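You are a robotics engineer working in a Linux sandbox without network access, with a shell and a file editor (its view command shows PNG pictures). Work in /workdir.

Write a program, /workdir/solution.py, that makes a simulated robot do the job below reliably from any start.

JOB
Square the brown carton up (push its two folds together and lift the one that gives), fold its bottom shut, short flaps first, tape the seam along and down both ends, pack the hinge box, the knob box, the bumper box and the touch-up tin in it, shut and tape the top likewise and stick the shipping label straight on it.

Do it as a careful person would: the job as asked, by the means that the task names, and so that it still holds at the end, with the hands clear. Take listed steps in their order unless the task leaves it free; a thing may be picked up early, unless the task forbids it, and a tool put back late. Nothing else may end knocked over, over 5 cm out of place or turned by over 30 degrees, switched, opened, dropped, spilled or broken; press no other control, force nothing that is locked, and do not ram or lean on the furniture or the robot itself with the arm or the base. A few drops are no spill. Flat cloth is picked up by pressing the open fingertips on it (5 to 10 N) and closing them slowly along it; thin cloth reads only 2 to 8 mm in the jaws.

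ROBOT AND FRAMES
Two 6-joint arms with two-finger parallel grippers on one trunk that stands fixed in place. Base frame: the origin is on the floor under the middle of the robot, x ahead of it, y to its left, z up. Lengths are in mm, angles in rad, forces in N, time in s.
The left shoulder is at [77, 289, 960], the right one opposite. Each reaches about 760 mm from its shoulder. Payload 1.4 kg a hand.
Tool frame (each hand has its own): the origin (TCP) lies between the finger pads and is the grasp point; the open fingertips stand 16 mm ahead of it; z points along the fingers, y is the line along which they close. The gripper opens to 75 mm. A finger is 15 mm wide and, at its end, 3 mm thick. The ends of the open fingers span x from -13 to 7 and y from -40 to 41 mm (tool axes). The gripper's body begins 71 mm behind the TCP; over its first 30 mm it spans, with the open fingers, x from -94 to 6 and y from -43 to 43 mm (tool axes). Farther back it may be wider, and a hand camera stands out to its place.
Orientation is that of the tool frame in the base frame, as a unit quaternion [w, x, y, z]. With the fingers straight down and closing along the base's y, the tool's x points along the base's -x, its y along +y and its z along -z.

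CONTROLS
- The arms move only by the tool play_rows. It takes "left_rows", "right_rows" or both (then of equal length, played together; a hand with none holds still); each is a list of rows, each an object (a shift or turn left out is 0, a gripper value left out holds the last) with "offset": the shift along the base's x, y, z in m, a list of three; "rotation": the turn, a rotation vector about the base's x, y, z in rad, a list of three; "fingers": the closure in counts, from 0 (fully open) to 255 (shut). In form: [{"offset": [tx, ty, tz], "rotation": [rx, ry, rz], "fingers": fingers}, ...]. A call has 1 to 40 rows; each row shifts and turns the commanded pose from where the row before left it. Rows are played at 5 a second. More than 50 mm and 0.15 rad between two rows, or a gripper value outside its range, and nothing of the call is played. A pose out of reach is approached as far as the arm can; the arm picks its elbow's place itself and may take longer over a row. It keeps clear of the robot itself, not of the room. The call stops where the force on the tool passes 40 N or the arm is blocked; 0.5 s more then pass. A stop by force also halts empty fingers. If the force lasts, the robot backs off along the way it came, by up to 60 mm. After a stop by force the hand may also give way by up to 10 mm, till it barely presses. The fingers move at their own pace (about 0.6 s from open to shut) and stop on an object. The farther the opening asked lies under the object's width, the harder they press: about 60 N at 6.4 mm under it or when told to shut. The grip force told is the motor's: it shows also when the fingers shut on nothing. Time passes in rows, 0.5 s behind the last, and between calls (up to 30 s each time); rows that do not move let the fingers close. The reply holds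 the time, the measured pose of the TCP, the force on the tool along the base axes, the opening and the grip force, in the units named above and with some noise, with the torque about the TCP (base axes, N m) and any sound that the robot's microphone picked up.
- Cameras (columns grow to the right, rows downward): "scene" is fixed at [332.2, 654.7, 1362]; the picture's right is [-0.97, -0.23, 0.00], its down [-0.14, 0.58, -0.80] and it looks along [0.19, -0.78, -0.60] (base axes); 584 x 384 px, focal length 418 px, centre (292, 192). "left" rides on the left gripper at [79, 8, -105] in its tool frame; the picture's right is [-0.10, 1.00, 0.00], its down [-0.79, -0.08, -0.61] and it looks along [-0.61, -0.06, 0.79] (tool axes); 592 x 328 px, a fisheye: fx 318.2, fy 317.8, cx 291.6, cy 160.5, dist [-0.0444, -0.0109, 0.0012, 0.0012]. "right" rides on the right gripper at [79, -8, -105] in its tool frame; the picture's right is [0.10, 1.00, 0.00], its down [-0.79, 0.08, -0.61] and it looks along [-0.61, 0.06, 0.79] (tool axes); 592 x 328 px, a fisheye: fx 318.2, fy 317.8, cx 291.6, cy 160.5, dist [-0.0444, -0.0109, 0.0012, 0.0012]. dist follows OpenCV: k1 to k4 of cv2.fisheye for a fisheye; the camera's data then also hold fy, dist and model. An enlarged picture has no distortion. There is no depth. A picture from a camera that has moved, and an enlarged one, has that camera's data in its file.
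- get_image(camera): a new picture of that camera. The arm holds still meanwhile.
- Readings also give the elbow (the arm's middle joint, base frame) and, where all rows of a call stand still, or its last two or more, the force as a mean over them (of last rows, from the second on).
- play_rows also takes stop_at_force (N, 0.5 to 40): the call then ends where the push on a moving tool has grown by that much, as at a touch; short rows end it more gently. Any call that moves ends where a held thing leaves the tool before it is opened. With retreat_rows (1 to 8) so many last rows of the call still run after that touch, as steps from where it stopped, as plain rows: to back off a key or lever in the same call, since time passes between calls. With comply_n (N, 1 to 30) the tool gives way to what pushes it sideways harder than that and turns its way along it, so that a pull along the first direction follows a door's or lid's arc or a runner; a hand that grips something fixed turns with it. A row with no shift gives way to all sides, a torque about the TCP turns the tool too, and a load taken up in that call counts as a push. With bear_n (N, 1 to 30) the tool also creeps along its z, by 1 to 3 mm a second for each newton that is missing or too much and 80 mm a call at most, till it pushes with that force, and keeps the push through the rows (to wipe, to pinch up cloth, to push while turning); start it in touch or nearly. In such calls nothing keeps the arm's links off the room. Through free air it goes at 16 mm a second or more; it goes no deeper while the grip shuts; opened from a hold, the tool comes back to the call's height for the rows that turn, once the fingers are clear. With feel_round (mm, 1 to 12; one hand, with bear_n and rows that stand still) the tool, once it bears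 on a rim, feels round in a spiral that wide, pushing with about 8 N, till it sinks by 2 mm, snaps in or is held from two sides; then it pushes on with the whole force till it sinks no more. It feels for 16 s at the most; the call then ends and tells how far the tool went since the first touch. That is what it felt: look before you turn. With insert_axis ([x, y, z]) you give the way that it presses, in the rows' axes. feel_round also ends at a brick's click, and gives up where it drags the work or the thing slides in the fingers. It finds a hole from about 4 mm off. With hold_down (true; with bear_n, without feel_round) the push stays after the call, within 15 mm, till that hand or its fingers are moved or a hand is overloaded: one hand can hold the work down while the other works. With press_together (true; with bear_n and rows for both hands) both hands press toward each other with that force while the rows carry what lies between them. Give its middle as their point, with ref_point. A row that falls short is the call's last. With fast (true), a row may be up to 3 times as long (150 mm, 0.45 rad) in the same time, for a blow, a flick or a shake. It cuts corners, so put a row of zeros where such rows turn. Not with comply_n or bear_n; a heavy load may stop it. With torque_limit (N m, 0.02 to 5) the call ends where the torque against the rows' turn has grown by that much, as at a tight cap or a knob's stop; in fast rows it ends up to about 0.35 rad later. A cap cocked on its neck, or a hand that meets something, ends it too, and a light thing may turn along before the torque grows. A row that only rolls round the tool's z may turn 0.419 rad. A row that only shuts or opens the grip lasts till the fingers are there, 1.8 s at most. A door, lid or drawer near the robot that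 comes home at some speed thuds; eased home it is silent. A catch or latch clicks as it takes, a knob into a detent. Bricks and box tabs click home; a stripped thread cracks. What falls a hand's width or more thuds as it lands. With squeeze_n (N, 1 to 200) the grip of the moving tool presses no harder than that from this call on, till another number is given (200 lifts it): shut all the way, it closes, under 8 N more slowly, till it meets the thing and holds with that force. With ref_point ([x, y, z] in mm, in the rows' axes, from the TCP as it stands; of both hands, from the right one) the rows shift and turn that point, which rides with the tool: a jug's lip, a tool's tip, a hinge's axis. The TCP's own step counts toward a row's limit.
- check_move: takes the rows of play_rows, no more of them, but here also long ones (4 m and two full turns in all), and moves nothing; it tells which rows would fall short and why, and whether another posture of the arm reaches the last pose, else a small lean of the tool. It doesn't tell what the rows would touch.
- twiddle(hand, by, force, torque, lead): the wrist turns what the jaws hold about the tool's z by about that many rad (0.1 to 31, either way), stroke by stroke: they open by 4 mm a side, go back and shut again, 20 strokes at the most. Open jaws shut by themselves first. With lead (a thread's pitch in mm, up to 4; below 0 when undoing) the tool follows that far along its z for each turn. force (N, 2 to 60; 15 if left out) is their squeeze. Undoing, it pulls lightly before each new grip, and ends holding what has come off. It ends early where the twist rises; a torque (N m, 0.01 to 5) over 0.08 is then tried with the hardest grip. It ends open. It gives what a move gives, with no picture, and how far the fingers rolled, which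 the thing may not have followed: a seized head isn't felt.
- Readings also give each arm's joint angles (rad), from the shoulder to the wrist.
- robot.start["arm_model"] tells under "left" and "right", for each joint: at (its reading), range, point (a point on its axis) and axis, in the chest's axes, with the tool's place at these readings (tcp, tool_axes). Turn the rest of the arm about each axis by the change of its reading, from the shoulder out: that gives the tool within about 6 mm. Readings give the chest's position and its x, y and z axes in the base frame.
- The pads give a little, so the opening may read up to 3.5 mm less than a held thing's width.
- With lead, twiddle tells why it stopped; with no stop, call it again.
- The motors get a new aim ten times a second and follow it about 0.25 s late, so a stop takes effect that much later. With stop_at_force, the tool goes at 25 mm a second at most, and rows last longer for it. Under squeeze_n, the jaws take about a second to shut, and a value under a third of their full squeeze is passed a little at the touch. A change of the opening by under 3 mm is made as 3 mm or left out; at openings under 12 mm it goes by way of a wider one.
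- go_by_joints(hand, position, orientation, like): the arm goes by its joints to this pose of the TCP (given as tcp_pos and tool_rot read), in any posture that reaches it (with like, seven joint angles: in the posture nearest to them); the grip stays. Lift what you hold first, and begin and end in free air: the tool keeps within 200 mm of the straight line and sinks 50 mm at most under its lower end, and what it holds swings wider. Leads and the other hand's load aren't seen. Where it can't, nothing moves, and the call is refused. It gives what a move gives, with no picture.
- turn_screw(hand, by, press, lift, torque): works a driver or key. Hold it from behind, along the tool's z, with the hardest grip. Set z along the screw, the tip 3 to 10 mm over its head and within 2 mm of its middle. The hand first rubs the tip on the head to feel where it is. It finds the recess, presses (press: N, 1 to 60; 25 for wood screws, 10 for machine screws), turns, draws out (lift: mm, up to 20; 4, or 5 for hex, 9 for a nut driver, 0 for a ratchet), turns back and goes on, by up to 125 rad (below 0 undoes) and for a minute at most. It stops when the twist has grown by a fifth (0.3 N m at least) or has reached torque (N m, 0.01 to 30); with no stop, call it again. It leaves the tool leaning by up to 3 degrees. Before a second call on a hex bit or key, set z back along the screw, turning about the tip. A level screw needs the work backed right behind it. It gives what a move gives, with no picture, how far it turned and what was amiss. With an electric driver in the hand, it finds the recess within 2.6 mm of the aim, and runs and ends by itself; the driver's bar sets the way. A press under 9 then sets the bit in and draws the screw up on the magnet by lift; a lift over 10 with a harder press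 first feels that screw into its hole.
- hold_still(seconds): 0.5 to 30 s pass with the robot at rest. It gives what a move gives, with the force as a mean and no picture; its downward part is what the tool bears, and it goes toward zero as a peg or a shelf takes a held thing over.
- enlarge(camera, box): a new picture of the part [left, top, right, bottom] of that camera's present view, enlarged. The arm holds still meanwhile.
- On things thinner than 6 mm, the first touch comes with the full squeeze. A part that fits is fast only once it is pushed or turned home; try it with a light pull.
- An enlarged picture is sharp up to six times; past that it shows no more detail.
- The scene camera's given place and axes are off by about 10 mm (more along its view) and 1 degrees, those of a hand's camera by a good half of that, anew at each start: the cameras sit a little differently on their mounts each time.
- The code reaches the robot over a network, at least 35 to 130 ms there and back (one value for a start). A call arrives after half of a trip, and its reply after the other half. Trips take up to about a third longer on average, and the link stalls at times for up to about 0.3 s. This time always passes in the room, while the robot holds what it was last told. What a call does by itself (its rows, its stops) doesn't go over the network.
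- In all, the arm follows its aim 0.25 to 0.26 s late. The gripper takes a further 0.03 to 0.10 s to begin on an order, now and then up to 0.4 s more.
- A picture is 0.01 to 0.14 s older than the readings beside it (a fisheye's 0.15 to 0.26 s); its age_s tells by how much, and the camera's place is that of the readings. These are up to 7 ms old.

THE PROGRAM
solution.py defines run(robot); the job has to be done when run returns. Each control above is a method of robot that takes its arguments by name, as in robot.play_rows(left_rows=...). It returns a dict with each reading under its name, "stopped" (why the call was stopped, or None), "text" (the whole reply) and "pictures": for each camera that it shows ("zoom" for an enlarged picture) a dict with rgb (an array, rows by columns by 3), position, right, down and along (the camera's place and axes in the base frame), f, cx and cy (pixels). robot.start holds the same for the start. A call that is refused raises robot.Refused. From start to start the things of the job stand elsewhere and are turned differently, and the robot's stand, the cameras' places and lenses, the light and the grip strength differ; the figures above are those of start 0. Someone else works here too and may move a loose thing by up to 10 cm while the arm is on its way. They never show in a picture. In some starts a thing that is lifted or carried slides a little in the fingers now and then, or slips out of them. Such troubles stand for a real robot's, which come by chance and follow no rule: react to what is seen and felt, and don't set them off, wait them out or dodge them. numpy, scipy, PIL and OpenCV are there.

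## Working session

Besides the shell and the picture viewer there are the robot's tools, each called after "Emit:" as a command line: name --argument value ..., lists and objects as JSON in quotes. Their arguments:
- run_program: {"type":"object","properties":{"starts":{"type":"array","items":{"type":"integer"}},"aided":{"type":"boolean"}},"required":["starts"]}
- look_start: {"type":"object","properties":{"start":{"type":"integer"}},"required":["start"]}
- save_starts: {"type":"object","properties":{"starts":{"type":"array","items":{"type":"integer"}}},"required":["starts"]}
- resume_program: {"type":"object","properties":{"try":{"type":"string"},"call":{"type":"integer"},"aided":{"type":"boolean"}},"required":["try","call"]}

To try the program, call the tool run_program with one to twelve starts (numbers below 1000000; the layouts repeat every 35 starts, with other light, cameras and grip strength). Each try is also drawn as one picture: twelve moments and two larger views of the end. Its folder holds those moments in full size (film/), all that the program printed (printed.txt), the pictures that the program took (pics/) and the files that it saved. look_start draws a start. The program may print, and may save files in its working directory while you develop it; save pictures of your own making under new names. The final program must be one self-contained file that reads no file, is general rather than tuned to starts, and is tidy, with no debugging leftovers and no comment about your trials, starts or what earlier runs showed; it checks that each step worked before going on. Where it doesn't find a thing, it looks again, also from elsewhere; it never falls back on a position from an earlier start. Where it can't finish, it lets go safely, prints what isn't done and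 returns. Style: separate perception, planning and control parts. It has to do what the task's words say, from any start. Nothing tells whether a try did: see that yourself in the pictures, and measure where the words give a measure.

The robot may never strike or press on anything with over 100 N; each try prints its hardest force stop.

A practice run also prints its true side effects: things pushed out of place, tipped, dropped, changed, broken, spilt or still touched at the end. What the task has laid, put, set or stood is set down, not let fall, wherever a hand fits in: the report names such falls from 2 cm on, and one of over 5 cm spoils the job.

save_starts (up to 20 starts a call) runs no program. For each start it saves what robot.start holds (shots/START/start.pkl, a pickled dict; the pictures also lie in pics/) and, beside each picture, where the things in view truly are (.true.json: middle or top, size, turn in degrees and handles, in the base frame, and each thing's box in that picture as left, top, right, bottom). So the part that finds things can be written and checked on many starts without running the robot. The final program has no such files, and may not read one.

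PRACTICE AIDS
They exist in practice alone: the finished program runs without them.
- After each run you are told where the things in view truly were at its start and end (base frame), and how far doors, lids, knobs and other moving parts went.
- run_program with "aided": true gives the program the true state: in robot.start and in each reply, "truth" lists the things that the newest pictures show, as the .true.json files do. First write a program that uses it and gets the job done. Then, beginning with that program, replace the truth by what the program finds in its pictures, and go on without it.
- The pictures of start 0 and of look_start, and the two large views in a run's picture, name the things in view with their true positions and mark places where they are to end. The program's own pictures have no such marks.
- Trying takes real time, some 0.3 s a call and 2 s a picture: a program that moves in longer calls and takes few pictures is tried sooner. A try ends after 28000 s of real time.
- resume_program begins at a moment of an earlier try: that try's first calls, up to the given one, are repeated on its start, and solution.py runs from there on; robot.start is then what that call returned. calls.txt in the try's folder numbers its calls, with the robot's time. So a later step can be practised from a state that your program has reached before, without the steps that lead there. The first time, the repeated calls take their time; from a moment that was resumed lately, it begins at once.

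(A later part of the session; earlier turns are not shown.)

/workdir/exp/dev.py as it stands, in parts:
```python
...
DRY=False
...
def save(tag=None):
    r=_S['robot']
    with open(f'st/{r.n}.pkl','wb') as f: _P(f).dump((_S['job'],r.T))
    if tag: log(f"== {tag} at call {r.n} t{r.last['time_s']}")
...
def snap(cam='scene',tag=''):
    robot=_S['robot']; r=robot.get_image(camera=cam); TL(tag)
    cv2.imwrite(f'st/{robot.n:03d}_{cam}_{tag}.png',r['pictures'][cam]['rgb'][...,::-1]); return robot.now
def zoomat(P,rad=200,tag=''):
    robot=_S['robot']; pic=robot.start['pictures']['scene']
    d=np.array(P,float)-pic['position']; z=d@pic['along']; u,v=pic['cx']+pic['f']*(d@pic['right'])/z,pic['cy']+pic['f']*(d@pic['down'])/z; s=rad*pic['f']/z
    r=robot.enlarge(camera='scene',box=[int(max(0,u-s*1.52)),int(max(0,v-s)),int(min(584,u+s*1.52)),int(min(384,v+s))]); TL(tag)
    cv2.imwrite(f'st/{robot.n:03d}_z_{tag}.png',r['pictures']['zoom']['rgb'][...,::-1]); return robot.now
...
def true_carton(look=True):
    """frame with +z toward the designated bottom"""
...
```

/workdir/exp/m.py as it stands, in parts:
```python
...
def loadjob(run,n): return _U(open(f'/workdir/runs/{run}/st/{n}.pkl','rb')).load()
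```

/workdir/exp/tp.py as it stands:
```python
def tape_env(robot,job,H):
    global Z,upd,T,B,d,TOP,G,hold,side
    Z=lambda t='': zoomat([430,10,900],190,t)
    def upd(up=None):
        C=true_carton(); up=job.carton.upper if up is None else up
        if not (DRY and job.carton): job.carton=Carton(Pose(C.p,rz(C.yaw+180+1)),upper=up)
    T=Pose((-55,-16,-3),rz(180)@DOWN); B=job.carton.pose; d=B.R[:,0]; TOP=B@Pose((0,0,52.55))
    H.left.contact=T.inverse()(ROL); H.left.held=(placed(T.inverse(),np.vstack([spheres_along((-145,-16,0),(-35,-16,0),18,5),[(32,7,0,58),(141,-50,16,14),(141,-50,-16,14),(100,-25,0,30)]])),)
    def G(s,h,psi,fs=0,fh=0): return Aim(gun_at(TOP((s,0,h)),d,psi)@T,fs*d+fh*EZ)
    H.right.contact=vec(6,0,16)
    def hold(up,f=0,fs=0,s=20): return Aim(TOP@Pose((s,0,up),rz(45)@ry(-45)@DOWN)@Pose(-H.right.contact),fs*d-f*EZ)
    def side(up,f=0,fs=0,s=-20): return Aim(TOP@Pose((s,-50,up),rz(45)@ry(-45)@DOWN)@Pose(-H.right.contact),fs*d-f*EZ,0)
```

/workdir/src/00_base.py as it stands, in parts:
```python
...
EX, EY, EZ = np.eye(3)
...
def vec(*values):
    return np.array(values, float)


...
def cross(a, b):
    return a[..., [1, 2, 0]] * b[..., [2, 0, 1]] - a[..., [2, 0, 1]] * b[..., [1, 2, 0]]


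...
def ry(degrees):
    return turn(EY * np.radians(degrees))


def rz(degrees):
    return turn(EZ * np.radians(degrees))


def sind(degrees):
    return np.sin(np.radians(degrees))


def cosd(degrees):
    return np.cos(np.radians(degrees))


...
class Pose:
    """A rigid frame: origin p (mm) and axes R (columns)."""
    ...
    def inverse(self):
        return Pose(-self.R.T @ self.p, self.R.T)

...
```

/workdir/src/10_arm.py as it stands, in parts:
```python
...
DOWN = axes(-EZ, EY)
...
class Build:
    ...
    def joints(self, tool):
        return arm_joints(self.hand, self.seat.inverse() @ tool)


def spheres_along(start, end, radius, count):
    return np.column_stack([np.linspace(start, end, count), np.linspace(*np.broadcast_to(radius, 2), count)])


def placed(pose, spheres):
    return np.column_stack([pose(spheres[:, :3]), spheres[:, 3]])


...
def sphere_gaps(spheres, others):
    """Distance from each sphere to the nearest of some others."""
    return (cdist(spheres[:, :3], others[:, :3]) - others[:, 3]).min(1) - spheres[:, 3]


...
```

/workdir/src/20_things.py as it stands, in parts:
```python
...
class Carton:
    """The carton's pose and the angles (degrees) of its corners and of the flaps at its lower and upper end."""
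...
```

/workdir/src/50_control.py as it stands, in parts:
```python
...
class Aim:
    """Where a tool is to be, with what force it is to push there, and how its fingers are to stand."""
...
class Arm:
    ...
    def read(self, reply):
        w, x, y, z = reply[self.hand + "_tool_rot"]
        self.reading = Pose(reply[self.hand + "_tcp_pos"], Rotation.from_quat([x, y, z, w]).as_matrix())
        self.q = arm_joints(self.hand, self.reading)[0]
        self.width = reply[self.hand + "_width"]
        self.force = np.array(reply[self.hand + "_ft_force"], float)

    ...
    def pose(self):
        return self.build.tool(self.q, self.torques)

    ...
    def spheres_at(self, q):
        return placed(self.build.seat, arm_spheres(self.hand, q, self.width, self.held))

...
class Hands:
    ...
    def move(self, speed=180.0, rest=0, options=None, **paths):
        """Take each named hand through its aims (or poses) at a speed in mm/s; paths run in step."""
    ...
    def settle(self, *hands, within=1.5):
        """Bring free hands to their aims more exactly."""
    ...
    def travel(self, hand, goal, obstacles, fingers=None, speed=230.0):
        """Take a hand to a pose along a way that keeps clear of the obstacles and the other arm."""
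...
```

View /workdir/runs/039_start8/film.png

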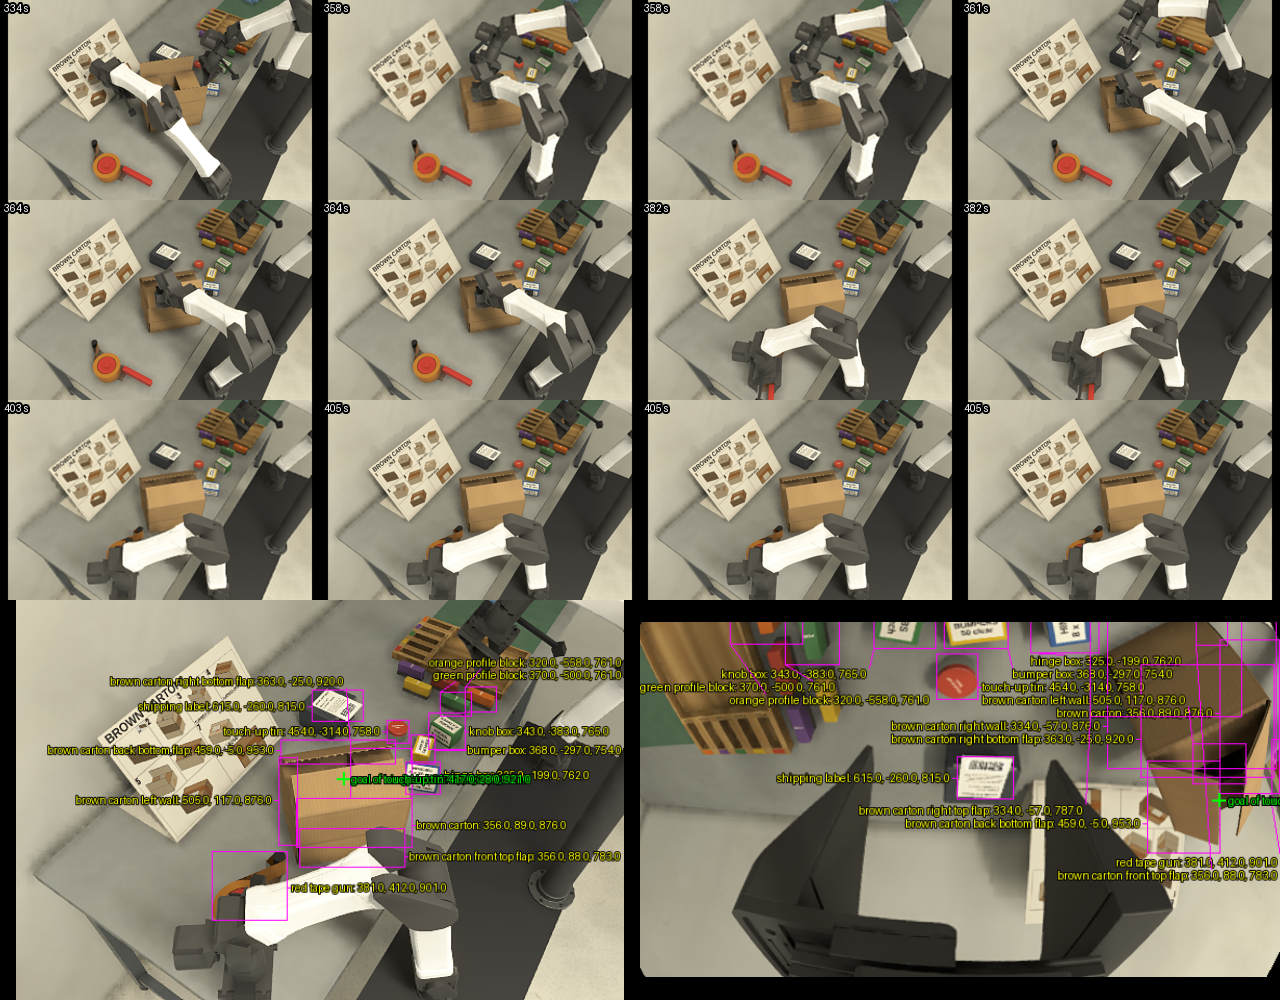

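```bash
cd /workdir && cat > exp/s8.py <<'E'
exec(open('/workdir/exp/m.py').read())
ROL=vec(141,-50,0)
def gun_at(P,d,psi):
    gx=-(cosd(psi)*d+sind(psi)*EZ); gy=-sind(psi)*d+cosd(psi)*EZ
    R=np.column_stack([gx,gy,np.cross(gx,gy)]); return Pose(P-R@ROL,R)
job,_=loadjob('039_start8',196); H=job.hands
exec(open('/workdir/exp/tp.py').read()); tape_env(None,job,H)
def sp(a,pose): 
    q,m=a.build.joints(pose); return a.spheres_at(q),m
ph1=[G(-139,-45,92),G(-135.7,-4,90),G(-122,12,88),G(-60,12,85)]
ph2=[G(-60,12,85),G(-15,12,75),G(30,12,65),G(120,12,42),G(135,-60,42),G(139,-60,62)]
for g in ph1+ph2: print(TOP.inverse()(g.pose.p), H.left.build.joints(g.pose))
L1=[sp(H.left,g.pose)[0] for g in ph1]
print((TOP.inverse()@ph1[0].pose).R)
H.right.width=75
box=[(B,(247,177,105))]
res=[]
for s in (-20,0,20,40,60,80):
  for az in range(-60,61,15):
    for lean in (0,15,30,45,60):
        p=TOP@Pose((s,0,0),rz(az)@ry(-lean)@DOWN)@Pose(-H.right.contact)
        S,m=sp(H.right,p); g=min(sphere_gaps(S,l).min() for l in L1)
        if m>0.05 and g>0: res.append((s,az,lean,round(m,2),round(g)))
for r in res: print(r)
E
python3 exp/s8.py
```

```text
[-179.82   -3.    149.69] (array([ 1.21, -0.09,  2.3 , -0.62,  2.02, -0.02]), np.float64(0.7502966106793241))
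[-169.7   -3.   192. ] (array([ 1.17, -0.16,  2.19, -0.44,  1.98,  0.02]), np.float64(0.8650398784448066))
[-149.14   -3.    209.07] (array([ 1.1 , -0.21,  2.16, -0.36,  1.91,  0.05]), np.float64(0.8976093355879255))
[-76.79  -3.   210.22] (array([ 0.84, -0.27,  2.2 , -0.35,  1.65,  0.1 ]), np.float64(0.8507818579181512))
[-76.79  -3.   210.22] (array([ 0.84, -0.27,  2.2 , -0.35,  1.65,  0.1 ]), np.float64(0.8507818579181512))
[  2.89  -3.   210.12] (array([ 0.52, -0.24,  2.19, -0.36,  1.34,  0.27]), np.float64(0.8627441685176995))
[ 82.02  -3.   204.01] (array([ 0.25, -0.11,  2.12, -0.42,  1.06,  0.44]), np.float64(0.9315792322840304))
[242.91  -3.   168.42] (array([-0.12,  0.36,  1.79, -0.55,  0.7 ,  0.83]), np.float64(0.6607102085078901))
[257.91  -3.    96.42] (array([-0.14,  0.51,  1.87, -0.79,  0.67,  0.83]), np.float64(0.6374904925778413))
[201.    -3.   129.02] (array([-0.03,  0.26,  2.04, -0.71,  0.79,  0.48]), np.float64(0.7502697560624739))
[[ 0.03  1.    0.  ]
 [-0.    0.   -1.  ]
 [-1.    0.03  0.  ]]
(20, 60, 60, np.float64(0.36), 0)
(40, 45, 60, np.float64(0.62), 2)
(40, 60, 60, np.float64(0.25), 8)
(60, 60, 60, np.float64(0.14), 4)
```

```bash
cd /workdir && cat > exp/tp.py <<'E'
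def tape_env(robot,job,H):
    global Z,upd,T,B,d,TOP,G,hold,side,iron
    Z=lambda t='',s=0,r=190: zoomat(TOP((s,0,-10)),r,t)
    def upd(up=None):
        C=true_carton(); up=job.carton.upper if up is None else up
        if not (DRY and job.carton): job.carton=Carton(Pose(C.p,rz(C.yaw+180+1)),upper=up)
    T=Pose((-55,-16,-3),rz(180)@DOWN); B=job.carton.pose; d=B.R[:,0]; TOP=B@Pose((0,0,52.55))
    H.left.contact=T.inverse()(ROL); H.left.held=(placed(T.inverse(),np.vstack([spheres_along((-145,-16,0),(-35,-16,0),18,5),[(32+28*cosd(a),7+28*sind(a),0,32) for a in range(0,360,60)],[(141,-50,16,14),(141,-50,-16,14),(100,-25,0,30)]])),)
    def G(s,h,psi,fs=0,fh=0): return Aim(gun_at(TOP((s,0,h)),d,psi)@T,fs*d+fh*EZ)
    H.right.contact=vec(-16,0,-5)
    def iron(s,up,f=0,fs=0,y=0,az=-90): return Aim(TOP@Pose((s,y,up),rz(az)@ry(44)@DOWN)@Pose(-H.right.contact),fs*d-f*EZ)
E
cat > exp/s8.py <<'E'
exec(open('/workdir/exp/m.py').read())
ROL=vec(141,-50,0)
def gun_at(P,d,psi):
    gx=-(cosd(psi)*d+sind(psi)*EZ); gy=-sind(psi)*d+cosd(psi)*EZ
    R=np.column_stack([gx,gy,np.cross(gx,gy)]); return Pose(P-R@ROL,R)
job,_=loadjob('039_start8',196); H=job.hands
exec(open('/workdir/exp/tp.py').read()); tape_env(None,job,H)
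def sp(a,pose): 
    q,m=a.build.joints(pose); return a.spheres_at(q),m
ph1=[G(-139,-45,92),G(-135.7,-4,90),G(-122,12,88),G(-60,12,85),G(-20,12,85)]
ph2=[G(0,12,45),G(120,12,42),G(135,-60,42),G(139,-60,62)]
H.right.width=0
for ph,ss in ((ph1,(0,30,60)),(ph2,(-30,-60))):
 L1=[sp(H.left,g.pose)[0] for g in ph]
 for s in ss:
  for az in (-105,-90,-75,-60):
        S,m=sp(H.right,iron(s,0,az=az).pose); print(s,az,round(m,2),[round(sphere_gaps(S,l).min()) for l in L1],H.right.build.joints(iron(s,60,az=az).pose))
E
python3 exp/s8.py; grep -n "iron" exp/e19.py | head
```

```text
0 -105 0.14 [19, 8, 10, 12, -9] (array([0.48, 1.12, 0.39, 1.72, 0.79, 1.47]), np.float64(-0.1830540026300067))
0 -90 -0.34 [-20, -22, -14, 4, -32] (array([0.49, 1.23, 0.24, 1.98, 0.84, 1.13]), np.float64(-0.44695096637606313))
0 -75 -0.49 [-29, -30, -20, -27, -31] (array([0.52, 1.27, 0.24, 2.13, 0.93, 0.85]), np.float64(-0.5906115370558913))
0 -60 -0.67 [-41, -41, -28, -34, -33] (array([0.55, 1.29, 0.24, 2.23, 1.04, 0.62]), np.float64(-0.7720721543591783))
30 -105 -0.11 [-20, -23, -16, 18, 2] (array([0.5 , 1.21, 0.24, 1.76, 0.79, 1.49]), np.float64(-0.22069916304719772))
30 -90 -0.36 [-25, -27, -18, 2, -27] (array([0.51, 1.25, 0.24, 1.95, 0.83, 1.15]), np.float64(-0.470103892308908))
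30 -75 -0.64 [-34, -35, -23, -20, -30] (array([0.53, 1.28, 0.24, 2.1 , 0.92, 0.87]), np.float64(-0.7379131553997111))
30 -60 -0.86 [-44, -44, -30, -32, -31] (array([0.57, 1.3 , 0.24, 2.21, 1.04, 0.63]), np.float64(-0.9561196191129261))
60 -105 -0.21 [-25, -29, -20, 11, -1] (array([0.51, 1.23, 0.24, 1.72, 0.79, 1.52]), np.float64(-0.32936658675068275))
60 -90 -0.54 [-30, -32, -22, 1, -20] (array([0.52, 1.26, 0.24, 1.92, 0.83, 1.17]), np.float64(-0.6458728366207985))
60 -75 -0.82 [-38, -38, -26, -19, -36] (array([0.55, 1.29, 0.24, 2.08, 0.91, 0.88]), np.float64(-0.9188694396490776))
60 -60 -1.05 [-48, -46, -31, -26, -33] (array([0.58, 1.31, 0.24, 2.19, 1.03, 0.64]), np.float64(-1.1414448819019527))
-30 -105 0.26 [-9, 113, 127, 91] (array([0.46, 0.86, 0.88, 1.51, 0.79, 1.44]), np.float64(0.02743024084798562))
-30 -90 -0.37 [-9, 98, 112, 75] (array([0.47, 1.22, 0.24, 2.02, 0.84, 1.11]), np.float64(-0.4797897534523612))
-30 -75 -0.51 [2, 109, 119, 93] (array([0.5 , 1.25, 0.24, 2.15, 0.94, 0.83]), np.float64(-0.6158537362106906))
-30 -60 -0.61 [9, 92, 106, 78] (array([0.54, 1.28, 0.24, 2.25, 1.05, 0.6 ]), np.float64(-0.7107531952805628))
-60 -105 0.33 [20, 141, 156, 118] (array([0.43, 0.72, 1.13, 1.43, 0.8 , 1.4 ]), np.float64(0.1107947697257301))
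-60 -90 -0.07 [19, 126, 140, 103] (array([0.45, 1.05, 0.56, 1.89, 0.85, 1.08]), np.float64(-0.3544641274795943))
-60 -75 -0.54 [10, 119, 129, 99] (array([0.48, 1.24, 0.24, 2.18, 0.94, 0.81]), np.float64(-0.6432433367695749))
-60 -60 -0.63 [16, 100, 113, 86] (array([0.53, 1.26, 0.24, 2.27, 1.06, 0.59]), np.float64(-0.7319849558946103))
4:    def iron(up): return B@Pose((-60,30-up*.2,49+up),rx(-np.interp(up,(0,40,110),(8,12,30)))@ry(45)@DOWN)@Pose((9,0,-16))
12:    job.travel('left',iron(110),0); H.settle('left','right',within=3); H.move(left=iron(40),speed=80); Z(); H.move(left=iron(-3),speed=50,rest=2); Z(); save('iron')
15:    H.move(left=iron(110),speed=100); C=true_carton(); B=Pose(C.p,rz(C.yaw+180))
```

```bash
cd /workdir && cat >> exp/tp.py <<'E'
    H.right.contact=vec(6,0,16)
    def hold(up,f=0,fs=0,s=40,az=40,lean=45,y=0): return Aim(TOP@Pose((s,y,up),rz(az)@ry(-lean)@DOWN)@Pose(-H.right.contact),fs*d-f*EZ)
E
cat > exp/s8.py <<'E'
exec(open('/workdir/exp/m.py').read())
ROL=vec(141,-50,0)
def gun_at(P,d,psi):
    gx=-(cosd(psi)*d+sind(psi)*EZ); gy=-sind(psi)*d+cosd(psi)*EZ
    R=np.column_stack([gx,gy,np.cross(gx,gy)]); return Pose(P-R@ROL,R)
job,_=loadjob('039_start8',196); H=job.hands
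exec(open('/workdir/exp/tp.py').read()); tape_env(None,job,H)
def sp(a,pose): 
    q,m=a.build.joints(pose); return a.spheres_at(q),m
ph1=[G(-139,-45,92),G(-135.7,-4,90),G(-122,12,88),G(-60,12,88),G(-30,12,88)]
ph2=[G(0,12,45),G(120,12,42),G(135,-60,42),G(139,-60,62)]
H.right.width=75
names=['mot']*3+['stick']*5+['cam']+(['fing']*10+['body']*5)*2
nR=names+['kn']*2+['wr']*3+['fore']*7+['up']*6; nL=names+['hdl']*5+['roll']*6+['rlr']*3+['kn']*2+['wr']*3+['fore']*7+['up']*6
for ph,ss in ((ph1,(0,30,60,90)),):
 L1=[sp(H.left,g.pose)[0] for g in ph]
 for s in ss:
  for az in (30,40,50):
   for lean in (35,48):
        S,m=sp(H.right,hold(0,s=s,az=az,lean=lean).pose); o=[]
        for l in L1:
            D=cdist(S[:,:3],l[:,:3])-l[:,3]-S[:,3:]; i,j=np.unravel_index(D.argmin(),D.shape); o.append(f'{D.min():.0f} {nR[i]}-{nL[j]}')
        print(s,az,lean,round(m,2),o)
E
python3 exp/s8.py
```

```text
0 30 35 0.48 ['-21 fore-hdl', '-35 fore-hdl', '-26 fore-hdl', '-34 wr-hdl', '-33 body-roll']
0 30 48 0.81 ['-20 fore-hdl', '-20 fore-hdl', '-20 wr-fing', '-20 mot-roll', '-39 body-roll']
0 40 35 0.4 ['-14 fore-hdl', '-29 fore-hdl', '-29 fore-hdl', '-25 wr-hdl', '-32 body-roll']
0 40 48 0.68 ['-12 fore-hdl', '-10 fore-hdl', '-7 fore-hdl', '-24 fing-rlr', '-34 body-roll']
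0 50 35 0.3 ['-15 fore-hdl', '-24 fore-hdl', '-25 fore-hdl', '-12 wr-hdl', '-32 fing-rlr']
0 50 48 0.52 ['-3 fore-hdl', '-6 fore-hdl', '2 fore-hdl', '-22 fing-rlr', '-39 fing-rlr']
30 30 35 0.31 ['-23 fore-hdl', '-32 fore-hdl', '-36 fore-hdl', '-27 fore-hdl', '-34 wr-hdl']
30 30 48 0.64 ['-26 fore-hdl', '-25 fore-hdl', '-19 fore-hdl', '-19 wr-fing', '-20 mot-roll']
30 40 35 0.23 ['-24 fore-hdl', '-35 fore-hdl', '-26 fore-hdl', '-24 fore-hdl', '-24 wr-hdl']
30 40 48 0.51 ['-12 fore-hdl', '-16 fore-hdl', '-11 fore-hdl', '-4 wr-hdl', '-24 fing-rlr']
30 50 35 0.13 ['-21 fore-hdl', '-31 fore-hdl', '-25 fore-hdl', '-16 fore-hdl', '-12 wr-hdl']
30 50 48 0.35 ['-9 fore-hdl', '-10 fore-hdl', '-4 fore-hdl', '6 fing-rlr', '-22 fing-rlr']
60 30 35 0.13 ['-29 fore-hdl', '-40 fore-hdl', '-37 fore-hdl', '-30 fore-hdl', '-27 fore-hdl']
60 30 48 0.46 ['-24 fore-hdl', '-22 fore-hdl', '-26 fore-hdl', '-19 wr-fing', '-18 wr-fing']
60 40 35 0.05 ['-42 fore-hdl', '-27 fore-hdl', '-38 fore-hdl', '-24 fore-hdl', '-24 fore-hdl']
60 40 48 0.33 ['-20 fore-hdl', '-22 fore-hdl', '-15 fore-hdl', '-3 fore-hdl', '-4 wr-hdl']
60 50 35 -0.05 ['-38 fore-hdl', '-47 up-roll', '-38 up-roll', '-21 fore-hdl', '-17 fore-hdl']
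60 50 48 0.18 ['-14 fore-hdl', '-12 fore-hdl', '-11 fore-hdl', '7 fore-hdl', '6 fing-rlr']
90 30 35 -0.05 ['-46 fore-hdl', '-51 up-roll', '-41 up-roll', '-36 fore-hdl', '-30 fore-hdl']
90 30 48 0.28 ['-28 fore-hdl', '-33 fore-hdl', '-24 fore-hdl', '-18 fore-hdl', '-19 wr-fing']
90 40 35 -0.13 ['-42 fore-hdl', '-52 up-roll', '-41 up-roll', '-31 fore-hdl', '-23 fore-hdl']
90 40 48 0.16 ['-26 fore-hdl', '-17 fore-hdl', '-21 fore-hdl', '-4 fore-hdl', '-3 fore-fing']
90 50 35 -0.23 ['-38 fore-hdl', '-53 up-roll', '-41 up-roll', '-27 fore-hdl', '-19 fore-hdl']
90 50 48 0.0 ['-19 fore-hdl', '-42 up-roll', '-33 up-roll', '-3 fore-fing', '4 fore-fing']
```

```bash
cd /workdir && cat > exp/s8.py <<'E'
exec(open('/workdir/exp/m.py').read())
ROL=vec(141,-50,0)
def gun_at(P,d,psi):
    gx=-(cosd(psi)*d+sind(psi)*EZ); gy=-sind(psi)*d+cosd(psi)*EZ
    R=np.column_stack([gx,gy,np.cross(gx,gy)]); return Pose(P-R@ROL,R)
job,_=loadjob('039_start8',196); H=job.hands
exec(open('/workdir/exp/tp.py').read())
def sp(a,pose): 
    q,m=a.build.joints(pose); return a.spheres_at(q),m
H.right.width=75
for x,y,z in ((417,38,876),(480,38,876),(417,38,795),(480,0,795)):
 for A in (10,20,30):
  job.carton=Carton(Pose((x,y,z),rz(A))); tape_env(None,job,H)
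  ph1=[G(-165,-45,92),G(-135.7,-4,90),G(-122,12,88),G(-60,12,88),G(-30,12,88)]
  ph2=[G(0,12,45),G(120,12,42),G(135,-60,42),G(170,-60,62)]
  L1=[sp(H.left,g.pose) for g in ph1]; L2=[sp(H.left,g.pose) for g in ph2]
  print(x,y,z,A,'left margins',[round(float(l[1]),2) for l in L1+L2], 'table',round(min((l[0][:,2]-l[0][:,3]).min() for l in L1+L2)-740))
  for L,ss in ((L1,(20,40,60)),(L2,(-70,-50))):
   res=[]
   for s in ss:
    for az in (0,10,20,30,40):
     for lean in (0,15,30,45):
        S,m=sp(H.right,hold(0,s=s,az=az,lean=lean).pose); m=min(m,sp(H.right,hold(60,s=s,az=az,lean=lean).pose)[1]); g=min(sphere_gaps(S,l[0]).min() for l in L)
        res.append((round(min(g/20,m/.25),2),s,az,lean,round(m,2),round(g)))
   print('    ',[tuple(map(float,r)) for r in sorted(res)[::-1][:3]])
E
python3 exp/s8.py
```

```text
417 38 876 10 left margins [0.41, 0.61, 0.71, 0.6, 0.54, 0.3, -0.08, -0.05, 0.13] table 113
     [(0.4, 60.0, 40.0, 45.0, 0.4, 8.0), (-0.15, 60.0, 30.0, 45.0, 0.41, -3.0), (-0.16, 60.0, 30.0, 30.0, -0.04, -1.0)]
     [(2.13, -70.0, 0.0, 45.0, 0.78, 43.0), (2.12, -70.0, 10.0, 45.0, 0.88, 42.0), (1.89, -70.0, 20.0, 45.0, 0.95, 38.0)]
417 38 876 20 left margins [0.46, 0.64, 0.72, 0.8, 0.8, 0.45, 0.19, 0.23, 0.36] table 115
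     [(0.4, 60.0, 40.0, 45.0, 0.33, 8.0), (-0.23, 60.0, 30.0, 45.0, 0.37, -5.0), (-0.35, 60.0, 30.0, 30.0, -0.07, -7.0)]
     [(2.13, -70.0, 0.0, 45.0, 0.92, 43.0), (2.12, -70.0, 10.0, 45.0, 0.99, 42.0), (1.89, -70.0, 20.0, 45.0, 1.02, 38.0)]
417 38 876 30 left margins [0.56, 0.7, 0.76, 0.8, 0.83, 0.61, 0.46, 0.44, 0.48] table 115
     [(0.21, 60.0, 40.0, 45.0, 0.25, 4.0), (-0.38, 60.0, 30.0, 45.0, 0.32, -8.0), (-0.55, 40.0, 40.0, 45.0, 0.36, -11.0)]
     [(2.13, -70.0, 0.0, 45.0, 1.01, 43.0), (2.12, -70.0, 10.0, 45.0, 1.02, 42.0), (1.89, -70.0, 20.0, 45.0, 1.02, 38.0)]
480 38 876 10 left margins [0.51, 0.68, 0.63, 0.51, 0.47, 0.28, -0.47, -0.46, -0.28] table 103
     [(0.38, 60.0, 40.0, 45.0, 0.1, 8.0), (-0.18, 60.0, 30.0, 45.0, 0.12, -4.0), (-0.55, 40.0, 40.0, 45.0, 0.2, -11.0)]
     [(2.13, -70.0, 0.0, 45.0, 0.61, 43.0), (2.12, -70.0, 10.0, 45.0, 0.69, 42.0), (1.89, -70.0, 20.0, 45.0, 0.74, 38.0)]
480 38 876 20 left margins [0.56, 0.75, 0.84, 0.78, 0.71, 0.43, -0.21, -0.18, -0.01] table 110
     [(0.09, 60.0, 40.0, 45.0, 0.02, 8.0), (-0.25, 60.0, 30.0, 45.0, 0.08, -5.0), (-0.55, 40.0, 40.0, 45.0, 0.14, -11.0)]
     [(2.13, -70.0, 0.0, 45.0, 0.73, 43.0), (2.12, -70.0, 10.0, 45.0, 0.77, 42.0), (1.89, -70.0, 20.0, 45.0, 0.79, 38.0)]
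480 38 876 30 left margins [0.65, 0.8, 0.87, 0.95, 0.97, 0.6, 0.08, 0.13, 0.27] table 115
     [(-0.26, 60.0, 40.0, 45.0, -0.06, 1.0), (-0.55, 40.0, 40.0, 45.0, 0.05, -11.0), (-0.56, 60.0, 30.0, 45.0, 0.02, -11.0)]
     [(2.13, -70.0, 0.0, 45.0, 0.79, 43.0), (2.12, -70.0, 10.0, 45.0, 0.81, 42.0), (1.89, -70.0, 20.0, 45.0, 0.79, 38.0)]
417 38 795 10 left margins [0.14, 0.32, 0.42, 0.56, 0.54, 0.3, 0.06, 0.01, 0.24] table 34
     [(0.4, 60.0, 40.0, 45.0, 0.65, 8.0), (0.32, 60.0, 40.0, 30.0, 0.2, 6.0), (-0.07, 60.0, 30.0, 30.0, 0.21, -1.0)]
     [(2.13, -70.0, 0.0, 45.0, 1.01, 43.0), (2.12, -70.0, 10.0, 45.0, 0.98, 42.0), (1.89, -70.0, 20.0, 45.0, 0.92, 38.0)]
417 38 795 20 left margins [0.22, 0.36, 0.43, 0.53, 0.59, 0.45, 0.34, 0.3, 0.36] table 34
     [(0.4, 60.0, 40.0, 45.0, 0.58, 8.0), (0.01, 60.0, 40.0, 30.0, 0.15, 0.0), (-0.23, 60.0, 30.0, 45.0, 0.62, -5.0)]
     [(2.13, -70.0, 0.0, 45.0, 0.94, 43.0), (2.12, -70.0, 10.0, 45.0, 0.89, 42.0), (1.89, -70.0, 20.0, 45.0, 0.86, 38.0)]
417 38 795 30 left margins [0.34, 0.43, 0.49, 0.53, 0.56, 0.61, 0.46, 0.44, 0.48] table 34
     [(0.22, 60.0, 40.0, 45.0, 0.49, 4.0), (-0.38, 60.0, 30.0, 45.0, 0.57, -8.0), (-0.55, 40.0, 40.0, 45.0, 0.62, -11.0)]
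     [(2.13, -70.0, 0.0, 45.0, 0.86, 43.0), (2.12, -70.0, 10.0, 45.0, 0.84, 42.0), (1.89, -70.0, 20.0, 45.0, 0.84, 38.0)]
480 0 795 10 left margins [0.37, 0.55, 0.65, 0.62, 0.57, 0.35, -0.38, -0.43, -0.21] table 30
     [(0.4, 60.0, 40.0, 45.0, 0.44, 8.0), (0.02, 60.0, 40.0, 30.0, 0.01, 3.0), (-0.2, 60.0, 30.0, 45.0, 0.48, -4.0)]
     [(2.13, -70.0, 0.0, 45.0, 1.06, 43.0), (2.12, -70.0, 10.0, 45.0, 1.02, 42.0), (1.89, -70.0, 20.0, 45.0, 0.98, 38.0)]
480 0 795 20 left margins [0.45, 0.59, 0.66, 0.79, 0.8, 0.51, -0.09, -0.13, 0.08] table 33
     [(0.34, 60.0, 40.0, 45.0, 0.36, 7.0), (-0.26, 60.0, 30.0, 45.0, 0.42, -5.0), (-0.38, 60.0, 40.0, 30.0, -0.05, -8.0)]
     [(2.13, -70.0, 0.0, 45.0, 0.99, 43.0), (2.12, -70.0, 10.0, 45.0, 0.96, 42.0), (1.89, -70.0, 20.0, 45.0, 0.95, 38.0)]
480 0 795 30 left margins [0.51, 0.66, 0.72, 0.78, 0.8, 0.68, 0.22, 0.19, 0.38] table 34
     [(-0.08, 60.0, 40.0, 45.0, 0.26, -2.0), (-0.55, 40.0, 40.0, 45.0, 0.39, -11.0), (-0.69, 60.0, 30.0, 45.0, 0.36, -14.0)]
     [(2.13, -70.0, 0.0, 45.0, 0.94, 43.0), (2.12, -70.0, 10.0, 45.0, 0.94, 42.0), (1.89, -70.0, 20.0, 45.0, 0.96, 38.0)]
```

```bash
cd /workdir && python3 - <<'E'
s=open('exp/s8.py').read()
s=s.replace("for A in (10,20,30)","for A in (30,38,45)").replace("(0,10,20,30,40)","(60,70)").replace("(0,15,30,45)","(45,52,60)").replace("(20,40,60)","(10,25,40)").replace("G(-30,12,88)","G(-50,12,88)").replace(",(L2,(-70,-50)))",",)")
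open('exp/s8.py','w').write(s)
E
python3 exp/s8.py
```

```text
417 38 876 30 left margins [0.56, 0.7, 0.76, 0.8, 0.8, 0.61, 0.46, 0.44, 0.48] table 115
     [(0.93, 40.0, 70.0, 60.0, 0.23, 20.0), (0.56, 40.0, 60.0, 45.0, 0.14, 12.0), (0.52, 40.0, 60.0, 52.0, 0.29, 10.0)]
417 38 876 38 left margins [0.66, 0.77, 0.82, 0.81, 0.82, 0.75, 0.55, 0.54, 0.58] table 115
     [(0.52, 40.0, 60.0, 52.0, 0.15, 10.0), (0.5, 40.0, 60.0, 60.0, 0.29, 10.0), (0.36, 25.0, 70.0, 60.0, 0.11, 7.0)]
417 38 876 45 left margins [0.77, 0.85, 0.88, 0.84, 0.84, 0.88, 0.64, 0.62, 0.68] table 115
     [(0.36, 40.0, 60.0, 60.0, 0.13, 7.0), (-0.09, 25.0, 60.0, 60.0, 0.2, -2.0), (-0.13, 25.0, 60.0, 52.0, 0.09, -3.0)]
480 38 876 30 left margins [0.65, 0.8, 0.87, 0.95, 0.96, 0.6, 0.08, 0.13, 0.27] table 115
     [(0.4, 40.0, 60.0, 60.0, 0.1, 10.0), (-0.09, 25.0, 60.0, 60.0, 0.19, -2.0), (-0.13, 25.0, 60.0, 52.0, 0.03, -3.0)]
480 38 876 38 left margins [0.75, 0.87, 0.93, 0.96, 0.96, 0.73, 0.33, 0.39, 0.52] table 115
     [(-0.09, 25.0, 60.0, 60.0, 0.01, -2.0), (-0.31, 40.0, 60.0, 60.0, -0.08, 10.0), (-0.48, 25.0, 60.0, 52.0, -0.12, -3.0)]
480 38 876 45 left margins [0.86, 0.95, 0.99, 0.98, 0.98, 0.86, 0.55, 0.63, 0.69] table 115
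     [(-0.56, 10.0, 60.0, 60.0, -0.1, -11.0), (-0.72, 25.0, 60.0, 60.0, -0.17, -14.0), (-0.79, 10.0, 60.0, 52.0, -0.18, -16.0)]
417 38 795 30 left margins [0.34, 0.43, 0.49, 0.53, 0.54, 0.61, 0.46, 0.44, 0.48] table 34
     [(1.02, 40.0, 70.0, 60.0, 0.45, 20.0), (0.99, 40.0, 70.0, 52.0, 0.33, 20.0), (0.9, 40.0, 70.0, 45.0, 0.23, 20.0)]
417 38 795 38 left margins [0.47, 0.52, 0.55, 0.55, 0.55, 0.63, 0.55, 0.53, 0.58] table 34
     [(0.96, 40.0, 70.0, 60.0, 0.24, 20.0), (0.65, 40.0, 70.0, 52.0, 0.16, 20.0), (0.62, 40.0, 60.0, 45.0, 0.26, 12.0)]
417 38 795 45 left margins [0.53, 0.61, 0.63, 0.58, 0.58, 0.6, 0.64, 0.5, 0.57] table 34
     [(0.5, 40.0, 60.0, 60.0, 0.34, 10.0), (0.36, 25.0, 70.0, 60.0, 0.13, 7.0), (0.28, 40.0, 60.0, 52.0, 0.24, 6.0)]
480 0 795 30 left margins [0.51, 0.66, 0.72, 0.78, 0.8, 0.68, 0.22, 0.19, 0.38] table 34
     [(0.52, 40.0, 60.0, 52.0, 0.23, 10.0), (0.5, 40.0, 60.0, 60.0, 0.36, 10.0), (0.46, 40.0, 60.0, 45.0, 0.12, 12.0)]
480 0 795 38 left margins [0.54, 0.73, 0.79, 0.8, 0.8, 0.73, 0.49, 0.47, 0.64] table 34
     [(0.5, 40.0, 60.0, 60.0, 0.17, 10.0), (0.22, 40.0, 60.0, 52.0, 0.07, 4.0), (-0.09, 25.0, 60.0, 60.0, 0.26, -2.0)]
480 0 795 45 left margins [0.58, 0.74, 0.81, 0.81, 0.8, 0.68, 0.73, 0.67, 0.7] table 34
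     [(-0.09, 25.0, 60.0, 60.0, 0.07, -2.0), (-0.49, 40.0, 60.0, 60.0, -0.01, -10.0), (-0.54, 25.0, 60.0, 52.0, 0.01, -11.0)]
```

```bash
cd /workdir && { cat exp/tp.py; cat <<'E'
def main(robot,job,H):
    tape_env(robot,job,H)
    h1=lambda up,f=0,fs=0,az=60,lean=58: hold(up,f,fs,40,az,lean)
    h2=lambda up,f=0,fs=0: hold(up,f,fs,-55,15,45)
    job.travel('left',G(-175,-45,95).pose); H.settle('left')
    job.travel('right',h1(75,az=48).pose,75); H.settle('right',within=3); H.move(right=[h1(48,az=48),h1(15,9,az=52),h1(0,13),h1(0,14)],speed=50,rest=1); Z(); save('held')
    H.move(left=G(-140,-45,90),speed=50); H.settle('left'); snap('left')
    H.move(left=G(-135.7,-45,90,5),right=h1(0,14,-4),speed=30,rest=2); snap('left')
    H.move(left=G(-135.7,-25,90,5,1),speed=30,rest=2); snap('left')
    H.move(left=G(-135.7,-4,90,5,1),speed=30,rest=2); snap('left')
    H.move(left=[G(-122-13.7*cosd(a),-2+13.7*sind(a),90,5*cosd(a)+2*sind(a),cosd(a)-7*sind(a)) for a in (0,30,60,90)],right=h1(0,14,-2),speed=30,rest=2); snap('left')
    H.move(left=G(-55,12,88,2,-8),speed=40,rest=2); Z(); snap('left'); save('begun')
E
} > exp/e24.py; ./mk e24 039_start8 197
```

```text
GAPS {205: -5, 207: -2, 209: 10, 210: 10, 211: 10}
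dry ok, rows 118
```

```bash
cd /workdir && sed -i "s/job.travel('left',G(-175,-45,95).pose)/job.travel('left',G(-175,-45,92).pose.shifted(B.R[:,1]*35))/; s/    H.move(left=G(-140,-45,90),speed=50)/    H.move(left=[G(-165,-45,90),G(-140,-45,90)],speed=50)/" exp/e24.py && ./mk e24 039_start8 197
```

```text
GAPS {207: 0, 209: 10, 210: 10, 211: 10}
dry ok, rows 117
```

Emit:
resume_program --try "039_start8" --call 197 --aided true

```text
start 8: the program ran to its end; ended at 440 s after 28 calls; force stops 0; side effects: parcel back bottom is still touched; parcel front bottom is still touched; parcel gun is still touched; picture: runs/040_start8/film.png
truly, at the start (base frame, mm): brown carton middle [425.0, 155.0, 742.0], turned -90.0 degrees; hinge box middle [325.0, -199.0, 762.0], turned -158.0 degrees; brown carton inside top [380.0, 155.0, 828.0], turned -90.0 degrees; knob box middle [343.0, -383.0, 765.0], turned -12.0 degrees; bumper box middle [368.0, -297.0, 754.0], turned 104.0 degrees; touch-up tin middle [454.0, -314.0, 758.0], turned -143.0 degrees; shipping label middle [615.0, -260.0, 815.0], turned -90.0 degrees; brown carton front bottom flap middle [331.0, 155.0, 742.0], turned to 0.0 degrees (shut 90.0, open 0.0); brown carton left bottom flap middle [335.0, 190.0, 749.0], turned to 0.0 degrees (shut 90.0, open 0.0); brown carton back bottom flap middle [331.0, -15.0, 752.0], turned to 0.0 degrees (shut 90.0, open 0.0); brown carton left wall middle [425.0, 190.0, 749.0], turned to 2.0 degrees (shut 90.0, open 0.0); brown carton back wall middle [425.0, -15.0, 752.0], turned to 178.0 degrees (shut 90.0, open 0.0); brown carton front top flap middle [519.0, 155.0, 742.0], turned to 0.0 degrees (shut 90.0, open 0.0); brown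 carton left top flap middle [515.0, 190.0, 749.0], turned to 0.0 degrees (shut 90.0, open 0.0); brown carton back top flap middle [519.0, -15.0, 752.0], turned to 0.0 degrees (shut 90.0, open 0.0); red tape gun middle [444.0, 402.0, 769.0], turned 5.0 degrees
truly, at the end (base frame, mm): brown carton middle [397.0, 124.0, 876.0], turned -146.0 degrees; brown carton inside top [446.0, 53.0, 921.0], turned -146.0 degrees; touch-up tin middle [454.0, -314.0, 758.0], turned -143.0 degrees; shipping label middle [615.0, -260.0, 815.0], turned -90.0 degrees; brown carton back bottom flap middle [468.0, 9.0, 947.0], turned to 62.7 degrees (shut 90.0, open 0.0); brown carton front bottom flap middle [418.0, 93.0, 949.0], turned to 59.9 degrees (shut 90.0, open 0.0); red tape gun middle [286.0, -29.0, 1000.0], turned 139.0 degrees; brown carton right bottom flap middle [379.0, 5.0, 920.0], turned to 94.8 degrees (shut 90.0, open 0.0); brown carton left bottom flap middle [507.0, 97.0, 920.0], turned to 94.6 degrees (shut 90.0, open 0.0); brown carton back wall middle [489.0, -23.0, 876.0], turned to 92.3 degrees (shut 90.0, open 0.0); brown carton right wall middle [343.0, -18.0, 876.0], turned to 87.7 degrees (shut 90.0, open 0.0); brown carton left wall middle [544.0, 120.0, 876.0], turned to 87.7 degrees (shut 90.0, open 0.0); brown carton back top flap middle [489.0, -22.0, 783.0], turned to 0.3 degrees (shut 90.0, open 0.0); brown carton front top flap middle [397.0, 124.0, 783.0], turned to 1.0 degrees (shut 90.0, open 0.0); brown carton right top flap middle [342.0, -18.0, 787.0], turned to -0.0 degrees (shut 90.0, open 0.0); brown carton left top flap middle [544.0, 120.0, 787.0], turned to -0.0 degrees (shut 90.0, open 0.0)
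truly, parts that move: brown carton front bottom flap turns from 90 (shut) to 0 (open) degrees: 0 at the start, 0 to 90.4 on the way, 59.9 at the end; brown carton left bottom flap turns from 90 (shut) to 0 (open) degrees: 0 at the start, 0 to 94.7 on the way, 94.6 at the end; brown carton back bottom flap turns from 90 (shut) to 0 (open) degrees: 0 at the start, -0.4 to 90.4 on the way, 62.7 at the end; brown carton left wall turns from 90 (shut) to 0 (open) degrees: 2 at the start, 2 to 92.1 on the way, 87.7 at the end; brown carton back wall turns from 90 (shut) to 0 (open) degrees: 178 at the start, 87.9 to 178 on the way, 92.3 at the end; brown carton front top flap turns from 90 (shut) to 0 (open) degrees: 0 at the start, 0 to 1.1 on the way, 1 at the end; brown carton left top flap turns from 90 (shut) to 0 (open) degrees: 0 at the start, 0 to 0 on the way, -0 at the end; brown carton back top flap turns from 90 (shut) to 0 (open) degrees: 0 at the start, 0 to 0.9 on the way, 0.3 at the end
```

```bash
cd /workdir && W=150 ./last . 3 0.7
```

```text
runs/040_start8/
#198 t411.6 l aim [271.1 -64.5 883.8] err [ -2.3  12.9 -10.7] [2.5 0.4 0.1] P [ 1.6 -1.5 -0.5] w 21.8
#200 t413.7 l aim [271.1 -64.5 883.8] err [ 0.9  0.7 -2.9] [ 0.3 -0.2 -0.2] P [ 0.3 -0.3 -0. ] w 21.8
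#201 t414.7 l aim [271.1 -64.5 883.8] err [ 0.6 -2.3  0.3] [-0.4  0.   0.1] P [ 0.7 -0.6 -0.3] w 21.8
#202 t415.6 l aim [271.1 -64.5 883.8] err [ 1.2 -2.5  1.1] [-0.6 -0.   0.4] P [ 0.  -0.1 -0. ] w 21.8
#203 t419.2 r aim [ 444.4   67.5 1003.8] err [ 0.3  0.5 -6. ] [-0.5  0.9  0.1] P [ 0.1 -0.4  0.9] w 75.1
#205 t421.3 r aim [ 444.4   67.5 1003.8] err [ 1.6  1.6 -2.1] [0.1 0.1 0.4] P [ 0.4  0.5 -0.4] w 75.1
#206 t422.3 r aim [ 444.4   67.5 1003.8] err [1.1 1.3 1.3] [ 0.4 -0.2 -0. ] P [ 0.2  0.1 -0.5] w 75.1
  TEXT 207 right hand out of reach, approached as far as the arm can: row 5 (row 5: the arm would meet the other arm; short by 6.0 mm and 0.017 rad)
#207 t423.9 r aim [444.4  67.5 928.8] err [-7.9  3.2 46.8] [  0.7   0.1 -11.3] P [  3.4   4.4 -23.7] w 75.1
  T#208  BBF=56 FBF=57 LBF=95 RBF=95 LTF=-0 BW=88 LW=92 RW=92 C=[356.0, 89.0, 876.0] yaw -135.0 tilt 90
== held at call 208 t423.9
  TEXT 209 left hand out of reach, approached as far as the arm can: row 2 (row 2: the arm would meet the other arm; short by 12.0 mm and 0.017 rad)
#209 t425.0 l aim [320.6 -63.2 883.8] err [-51.4 -11.1  -0.6] [ 1.6 -1.3 -1.2] P [ 24.4 -20.8 -20.3] w 21.8
  TEXT 211 left hand out of reach, approached as far as the arm can: row 1 (row 1: the arm would meet the other arm; short by 18.0 mm and 0.017 rad)
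#211 t426.8 l aim [320.6 -63.2 883.8] err [-53.8 -11.4  -1.7] [ 1.5 -1.3 -1.6] P [ 29.  -24.8 -24.3] w 21.8
#212 t427.8 l aim [320.6 -63.2 883.8] err [-53.4 -10.5  -1.6] [ 1.7 -1.4 -1.5] P [ 29.6 -26.3 -25.7] w 21.8
  TEXT 213 left hand out of reach, approached as far as the arm can: row 1 (row 1: the arm would meet the other arm; short by 5.0 mm and 0.017 rad)
#213 t428.6 l aim [320.6 -63.2 883.8] err [-53.4 -10.1  -1.9] [ 1.7 -1.3 -1.6] P [ 30.4 -27.1 -26.5] w 21.8
  T#214  BBF=57 FBF=57 LBF=95 RBF=95 LTF=-0 BW=88 LW=92 RW=92 C=[356.0, 89.0, 876.0] yaw -135.0 tilt 90
#215 t430.2 l aim [323.6 -60.1 883.8] err [-36.1  21.1  -9. ] [ 5.7 -2.8  2.9] P [ 35.8 -21.2 -26.2] w 21.8
#215 t430.2 r aim [444.4  67.5 928.8] err [-11.2   1.7  43.6] [  0.2   0.9 -11. ] P [  0.7   1.5 -23.7] w 75.1
  T#216  BBF=60 FBF=58 LBF=95 RBF=95 LTF=-0 BW=89 LW=91 RW=91 C=[356.0, 90.0, 876.0] yaw -135.0 tilt 90
#217 t432.1 l aim [323.6 -60.1 903.8] err [-32.9  20.3   0.4] [ 4.9 -3.4  3. ] P [ 35.2 -21.1 -24.5] w 21.8
  T#218  BBF=60 FBF=58 LBF=95 RBF=95 LTF=-0 BW=89 LW=91 RW=91 C=[356.0, 90.0, 876.0] yaw -135.0 tilt 90
#219 t434.0 l aim [323.6 -60.1 924.8] err [-32.5  20.8   1.7] [ 5.  -3.5  3.1] P [ 33.3 -19.9 -22.4] w 21.8
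  T#220  BBF=60 FBF=59 LBF=95 RBF=95 LTF=-0 BW=89 LW=91 RW=91 C=[356.0, 90.0, 876.0] yaw -135.0 tilt 90
#221 t436.5 l aim [333.  -50.1 940.5] err [-68.   40.5 -47.3] [12.1  3.8  0.9] P [ 26.6 -16.9 -26.5] w 21.8
#221 t436.5 r aim [444.4  67.5 928.8] err [-11.5   1.4  42.6] [  0.1   1.  -11.1] P [  2.1   3.  -23.5] w 75.1
  T#222  BBF=60 FBF=59 LBF=95 RBF=95 LTF=-0 BW=91 LW=89 RW=89 C=[360.0, 94.0, 876.0] yaw -135.0 tilt 90
#223 t439.6 l aim [379.1  -1.5 940.8] err [-98.8  38.7 -78.1] [12.6 10.5 -0.2] P [ 15.9  -9.5 -16.2] w 21.8
  T#224  BBF=63 FBF=60 LBF=95 RBF=95 FTF=1 BW=92 LW=88 RW=88 C=[397.0, 124.0, 876.0] yaw -146.0 tilt 90
  T#225  BBF=63 FBF=60 LBF=95 RBF=95 FTF=1 BW=92 LW=88 RW=88 C=[397.0, 124.0, 876.0] yaw -146.0 tilt 90
== begun at call 225 t439.6
```

View /workdir/v/a.png

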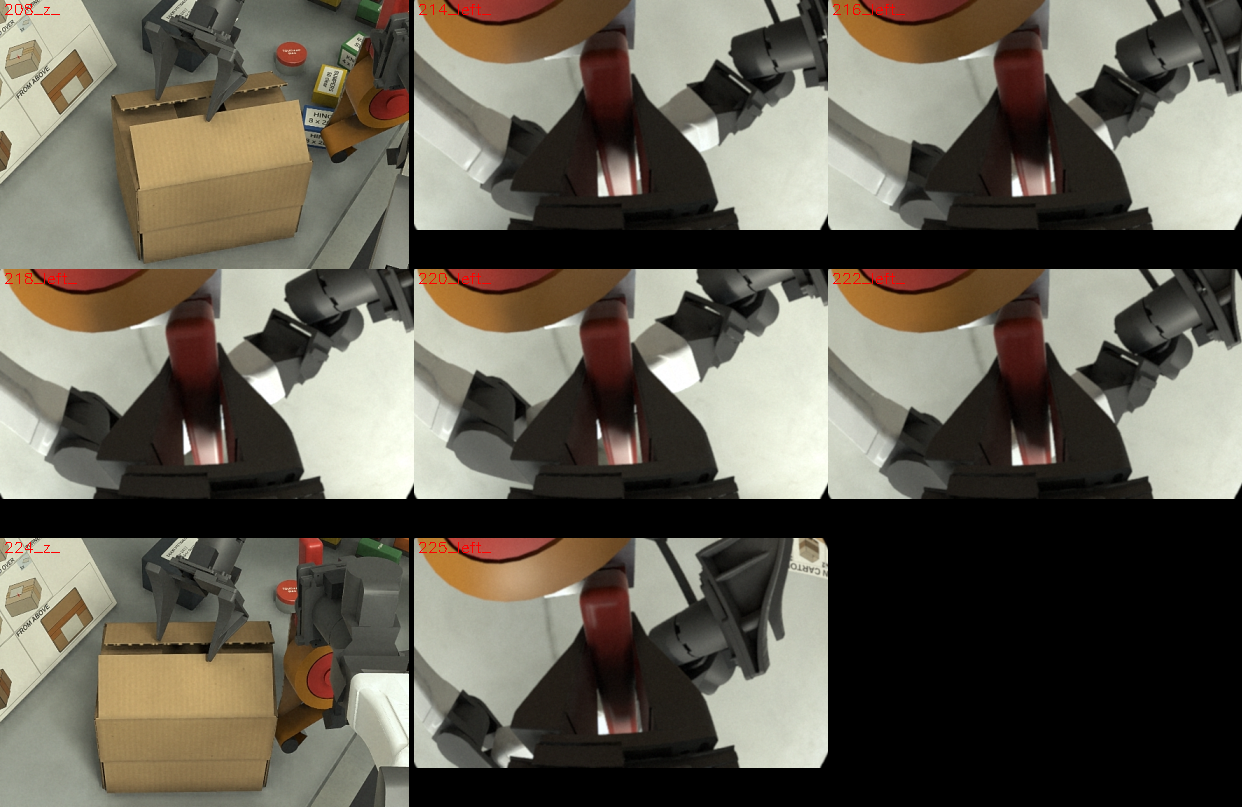

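```bash
cd /workdir && cat > exp/s9.py <<'E'
exec(open('/workdir/exp/m.py').read())
ROL=vec(141,-50,0)
names=['mot']*3+['stick']*5+['cam']+(['fing']*10+['body']*5)*2
nR=names+['kn']*2+['wr']*3+['fore']*7+['up']*6; nL=names+['hdl']*5+['roll']*6+['rlr']*3+['kn']*2+['wr']*3+['fore']*7+['up']*6
for n in (206,207,209,211,213,215,217,219,221,223):
    job,_=loadjob('040_start8',n); H=job.hands; o=[]
    for held in (1,0):
        if not held: H.left.held=()
        S,l=H.right.spheres,H.left.spheres
        D=cdist(S[:,:3],l[:,:3])-l[:,3]-S[:,3:]; i,j=np.unravel_index(D.argmin(),D.shape); o.append(f'{D.min():.0f} {nR[i]}-{(nL if held else nR)[j]}')
    print(n,o)
E
python3 exp/s9.py; grep -n "check_move" -r exp | head -3; sed -n 207,213p runs/040_start8/calls.txt | cut -c1-300;  tail -3 runs/040_start8/calls.txt | cut -c1-300
```

```text
206 ['40 fore-hdl', '79 up-fing']
207 ['31 fore-hdl', '83 up-fing']
209 ['29 fore-hdl', '76 up-fing']
211 ['30 fore-hdl', '76 up-fing']
213 ['31 fore-hdl', '77 up-fing']
215 ['34 fore-hdl', '91 up-body']
217 ['23 fore-hdl', '81 fore-fing']
219 ['20 fore-hdl', '64 fore-fing']
221 ['21 fore-hdl', '87 fore-fing']
223 ['41 fore-hdl', '72 fing-fing']
exp/e1.py:19:    print(robot.check_move(left_rows=[{'offset':[0.5,0,0]}])['text'])
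207 423.9 s play_rows
208 423.9 s enlarge
209 425.0 s play_rows
210 426.0 s hold_still
211 426.8 s play_rows
212 427.8 s play_rows
213 428.6 s play_rows
223 439.6 s play_rows
224 439.6 s enlarge
225 439.7 s get_image
```

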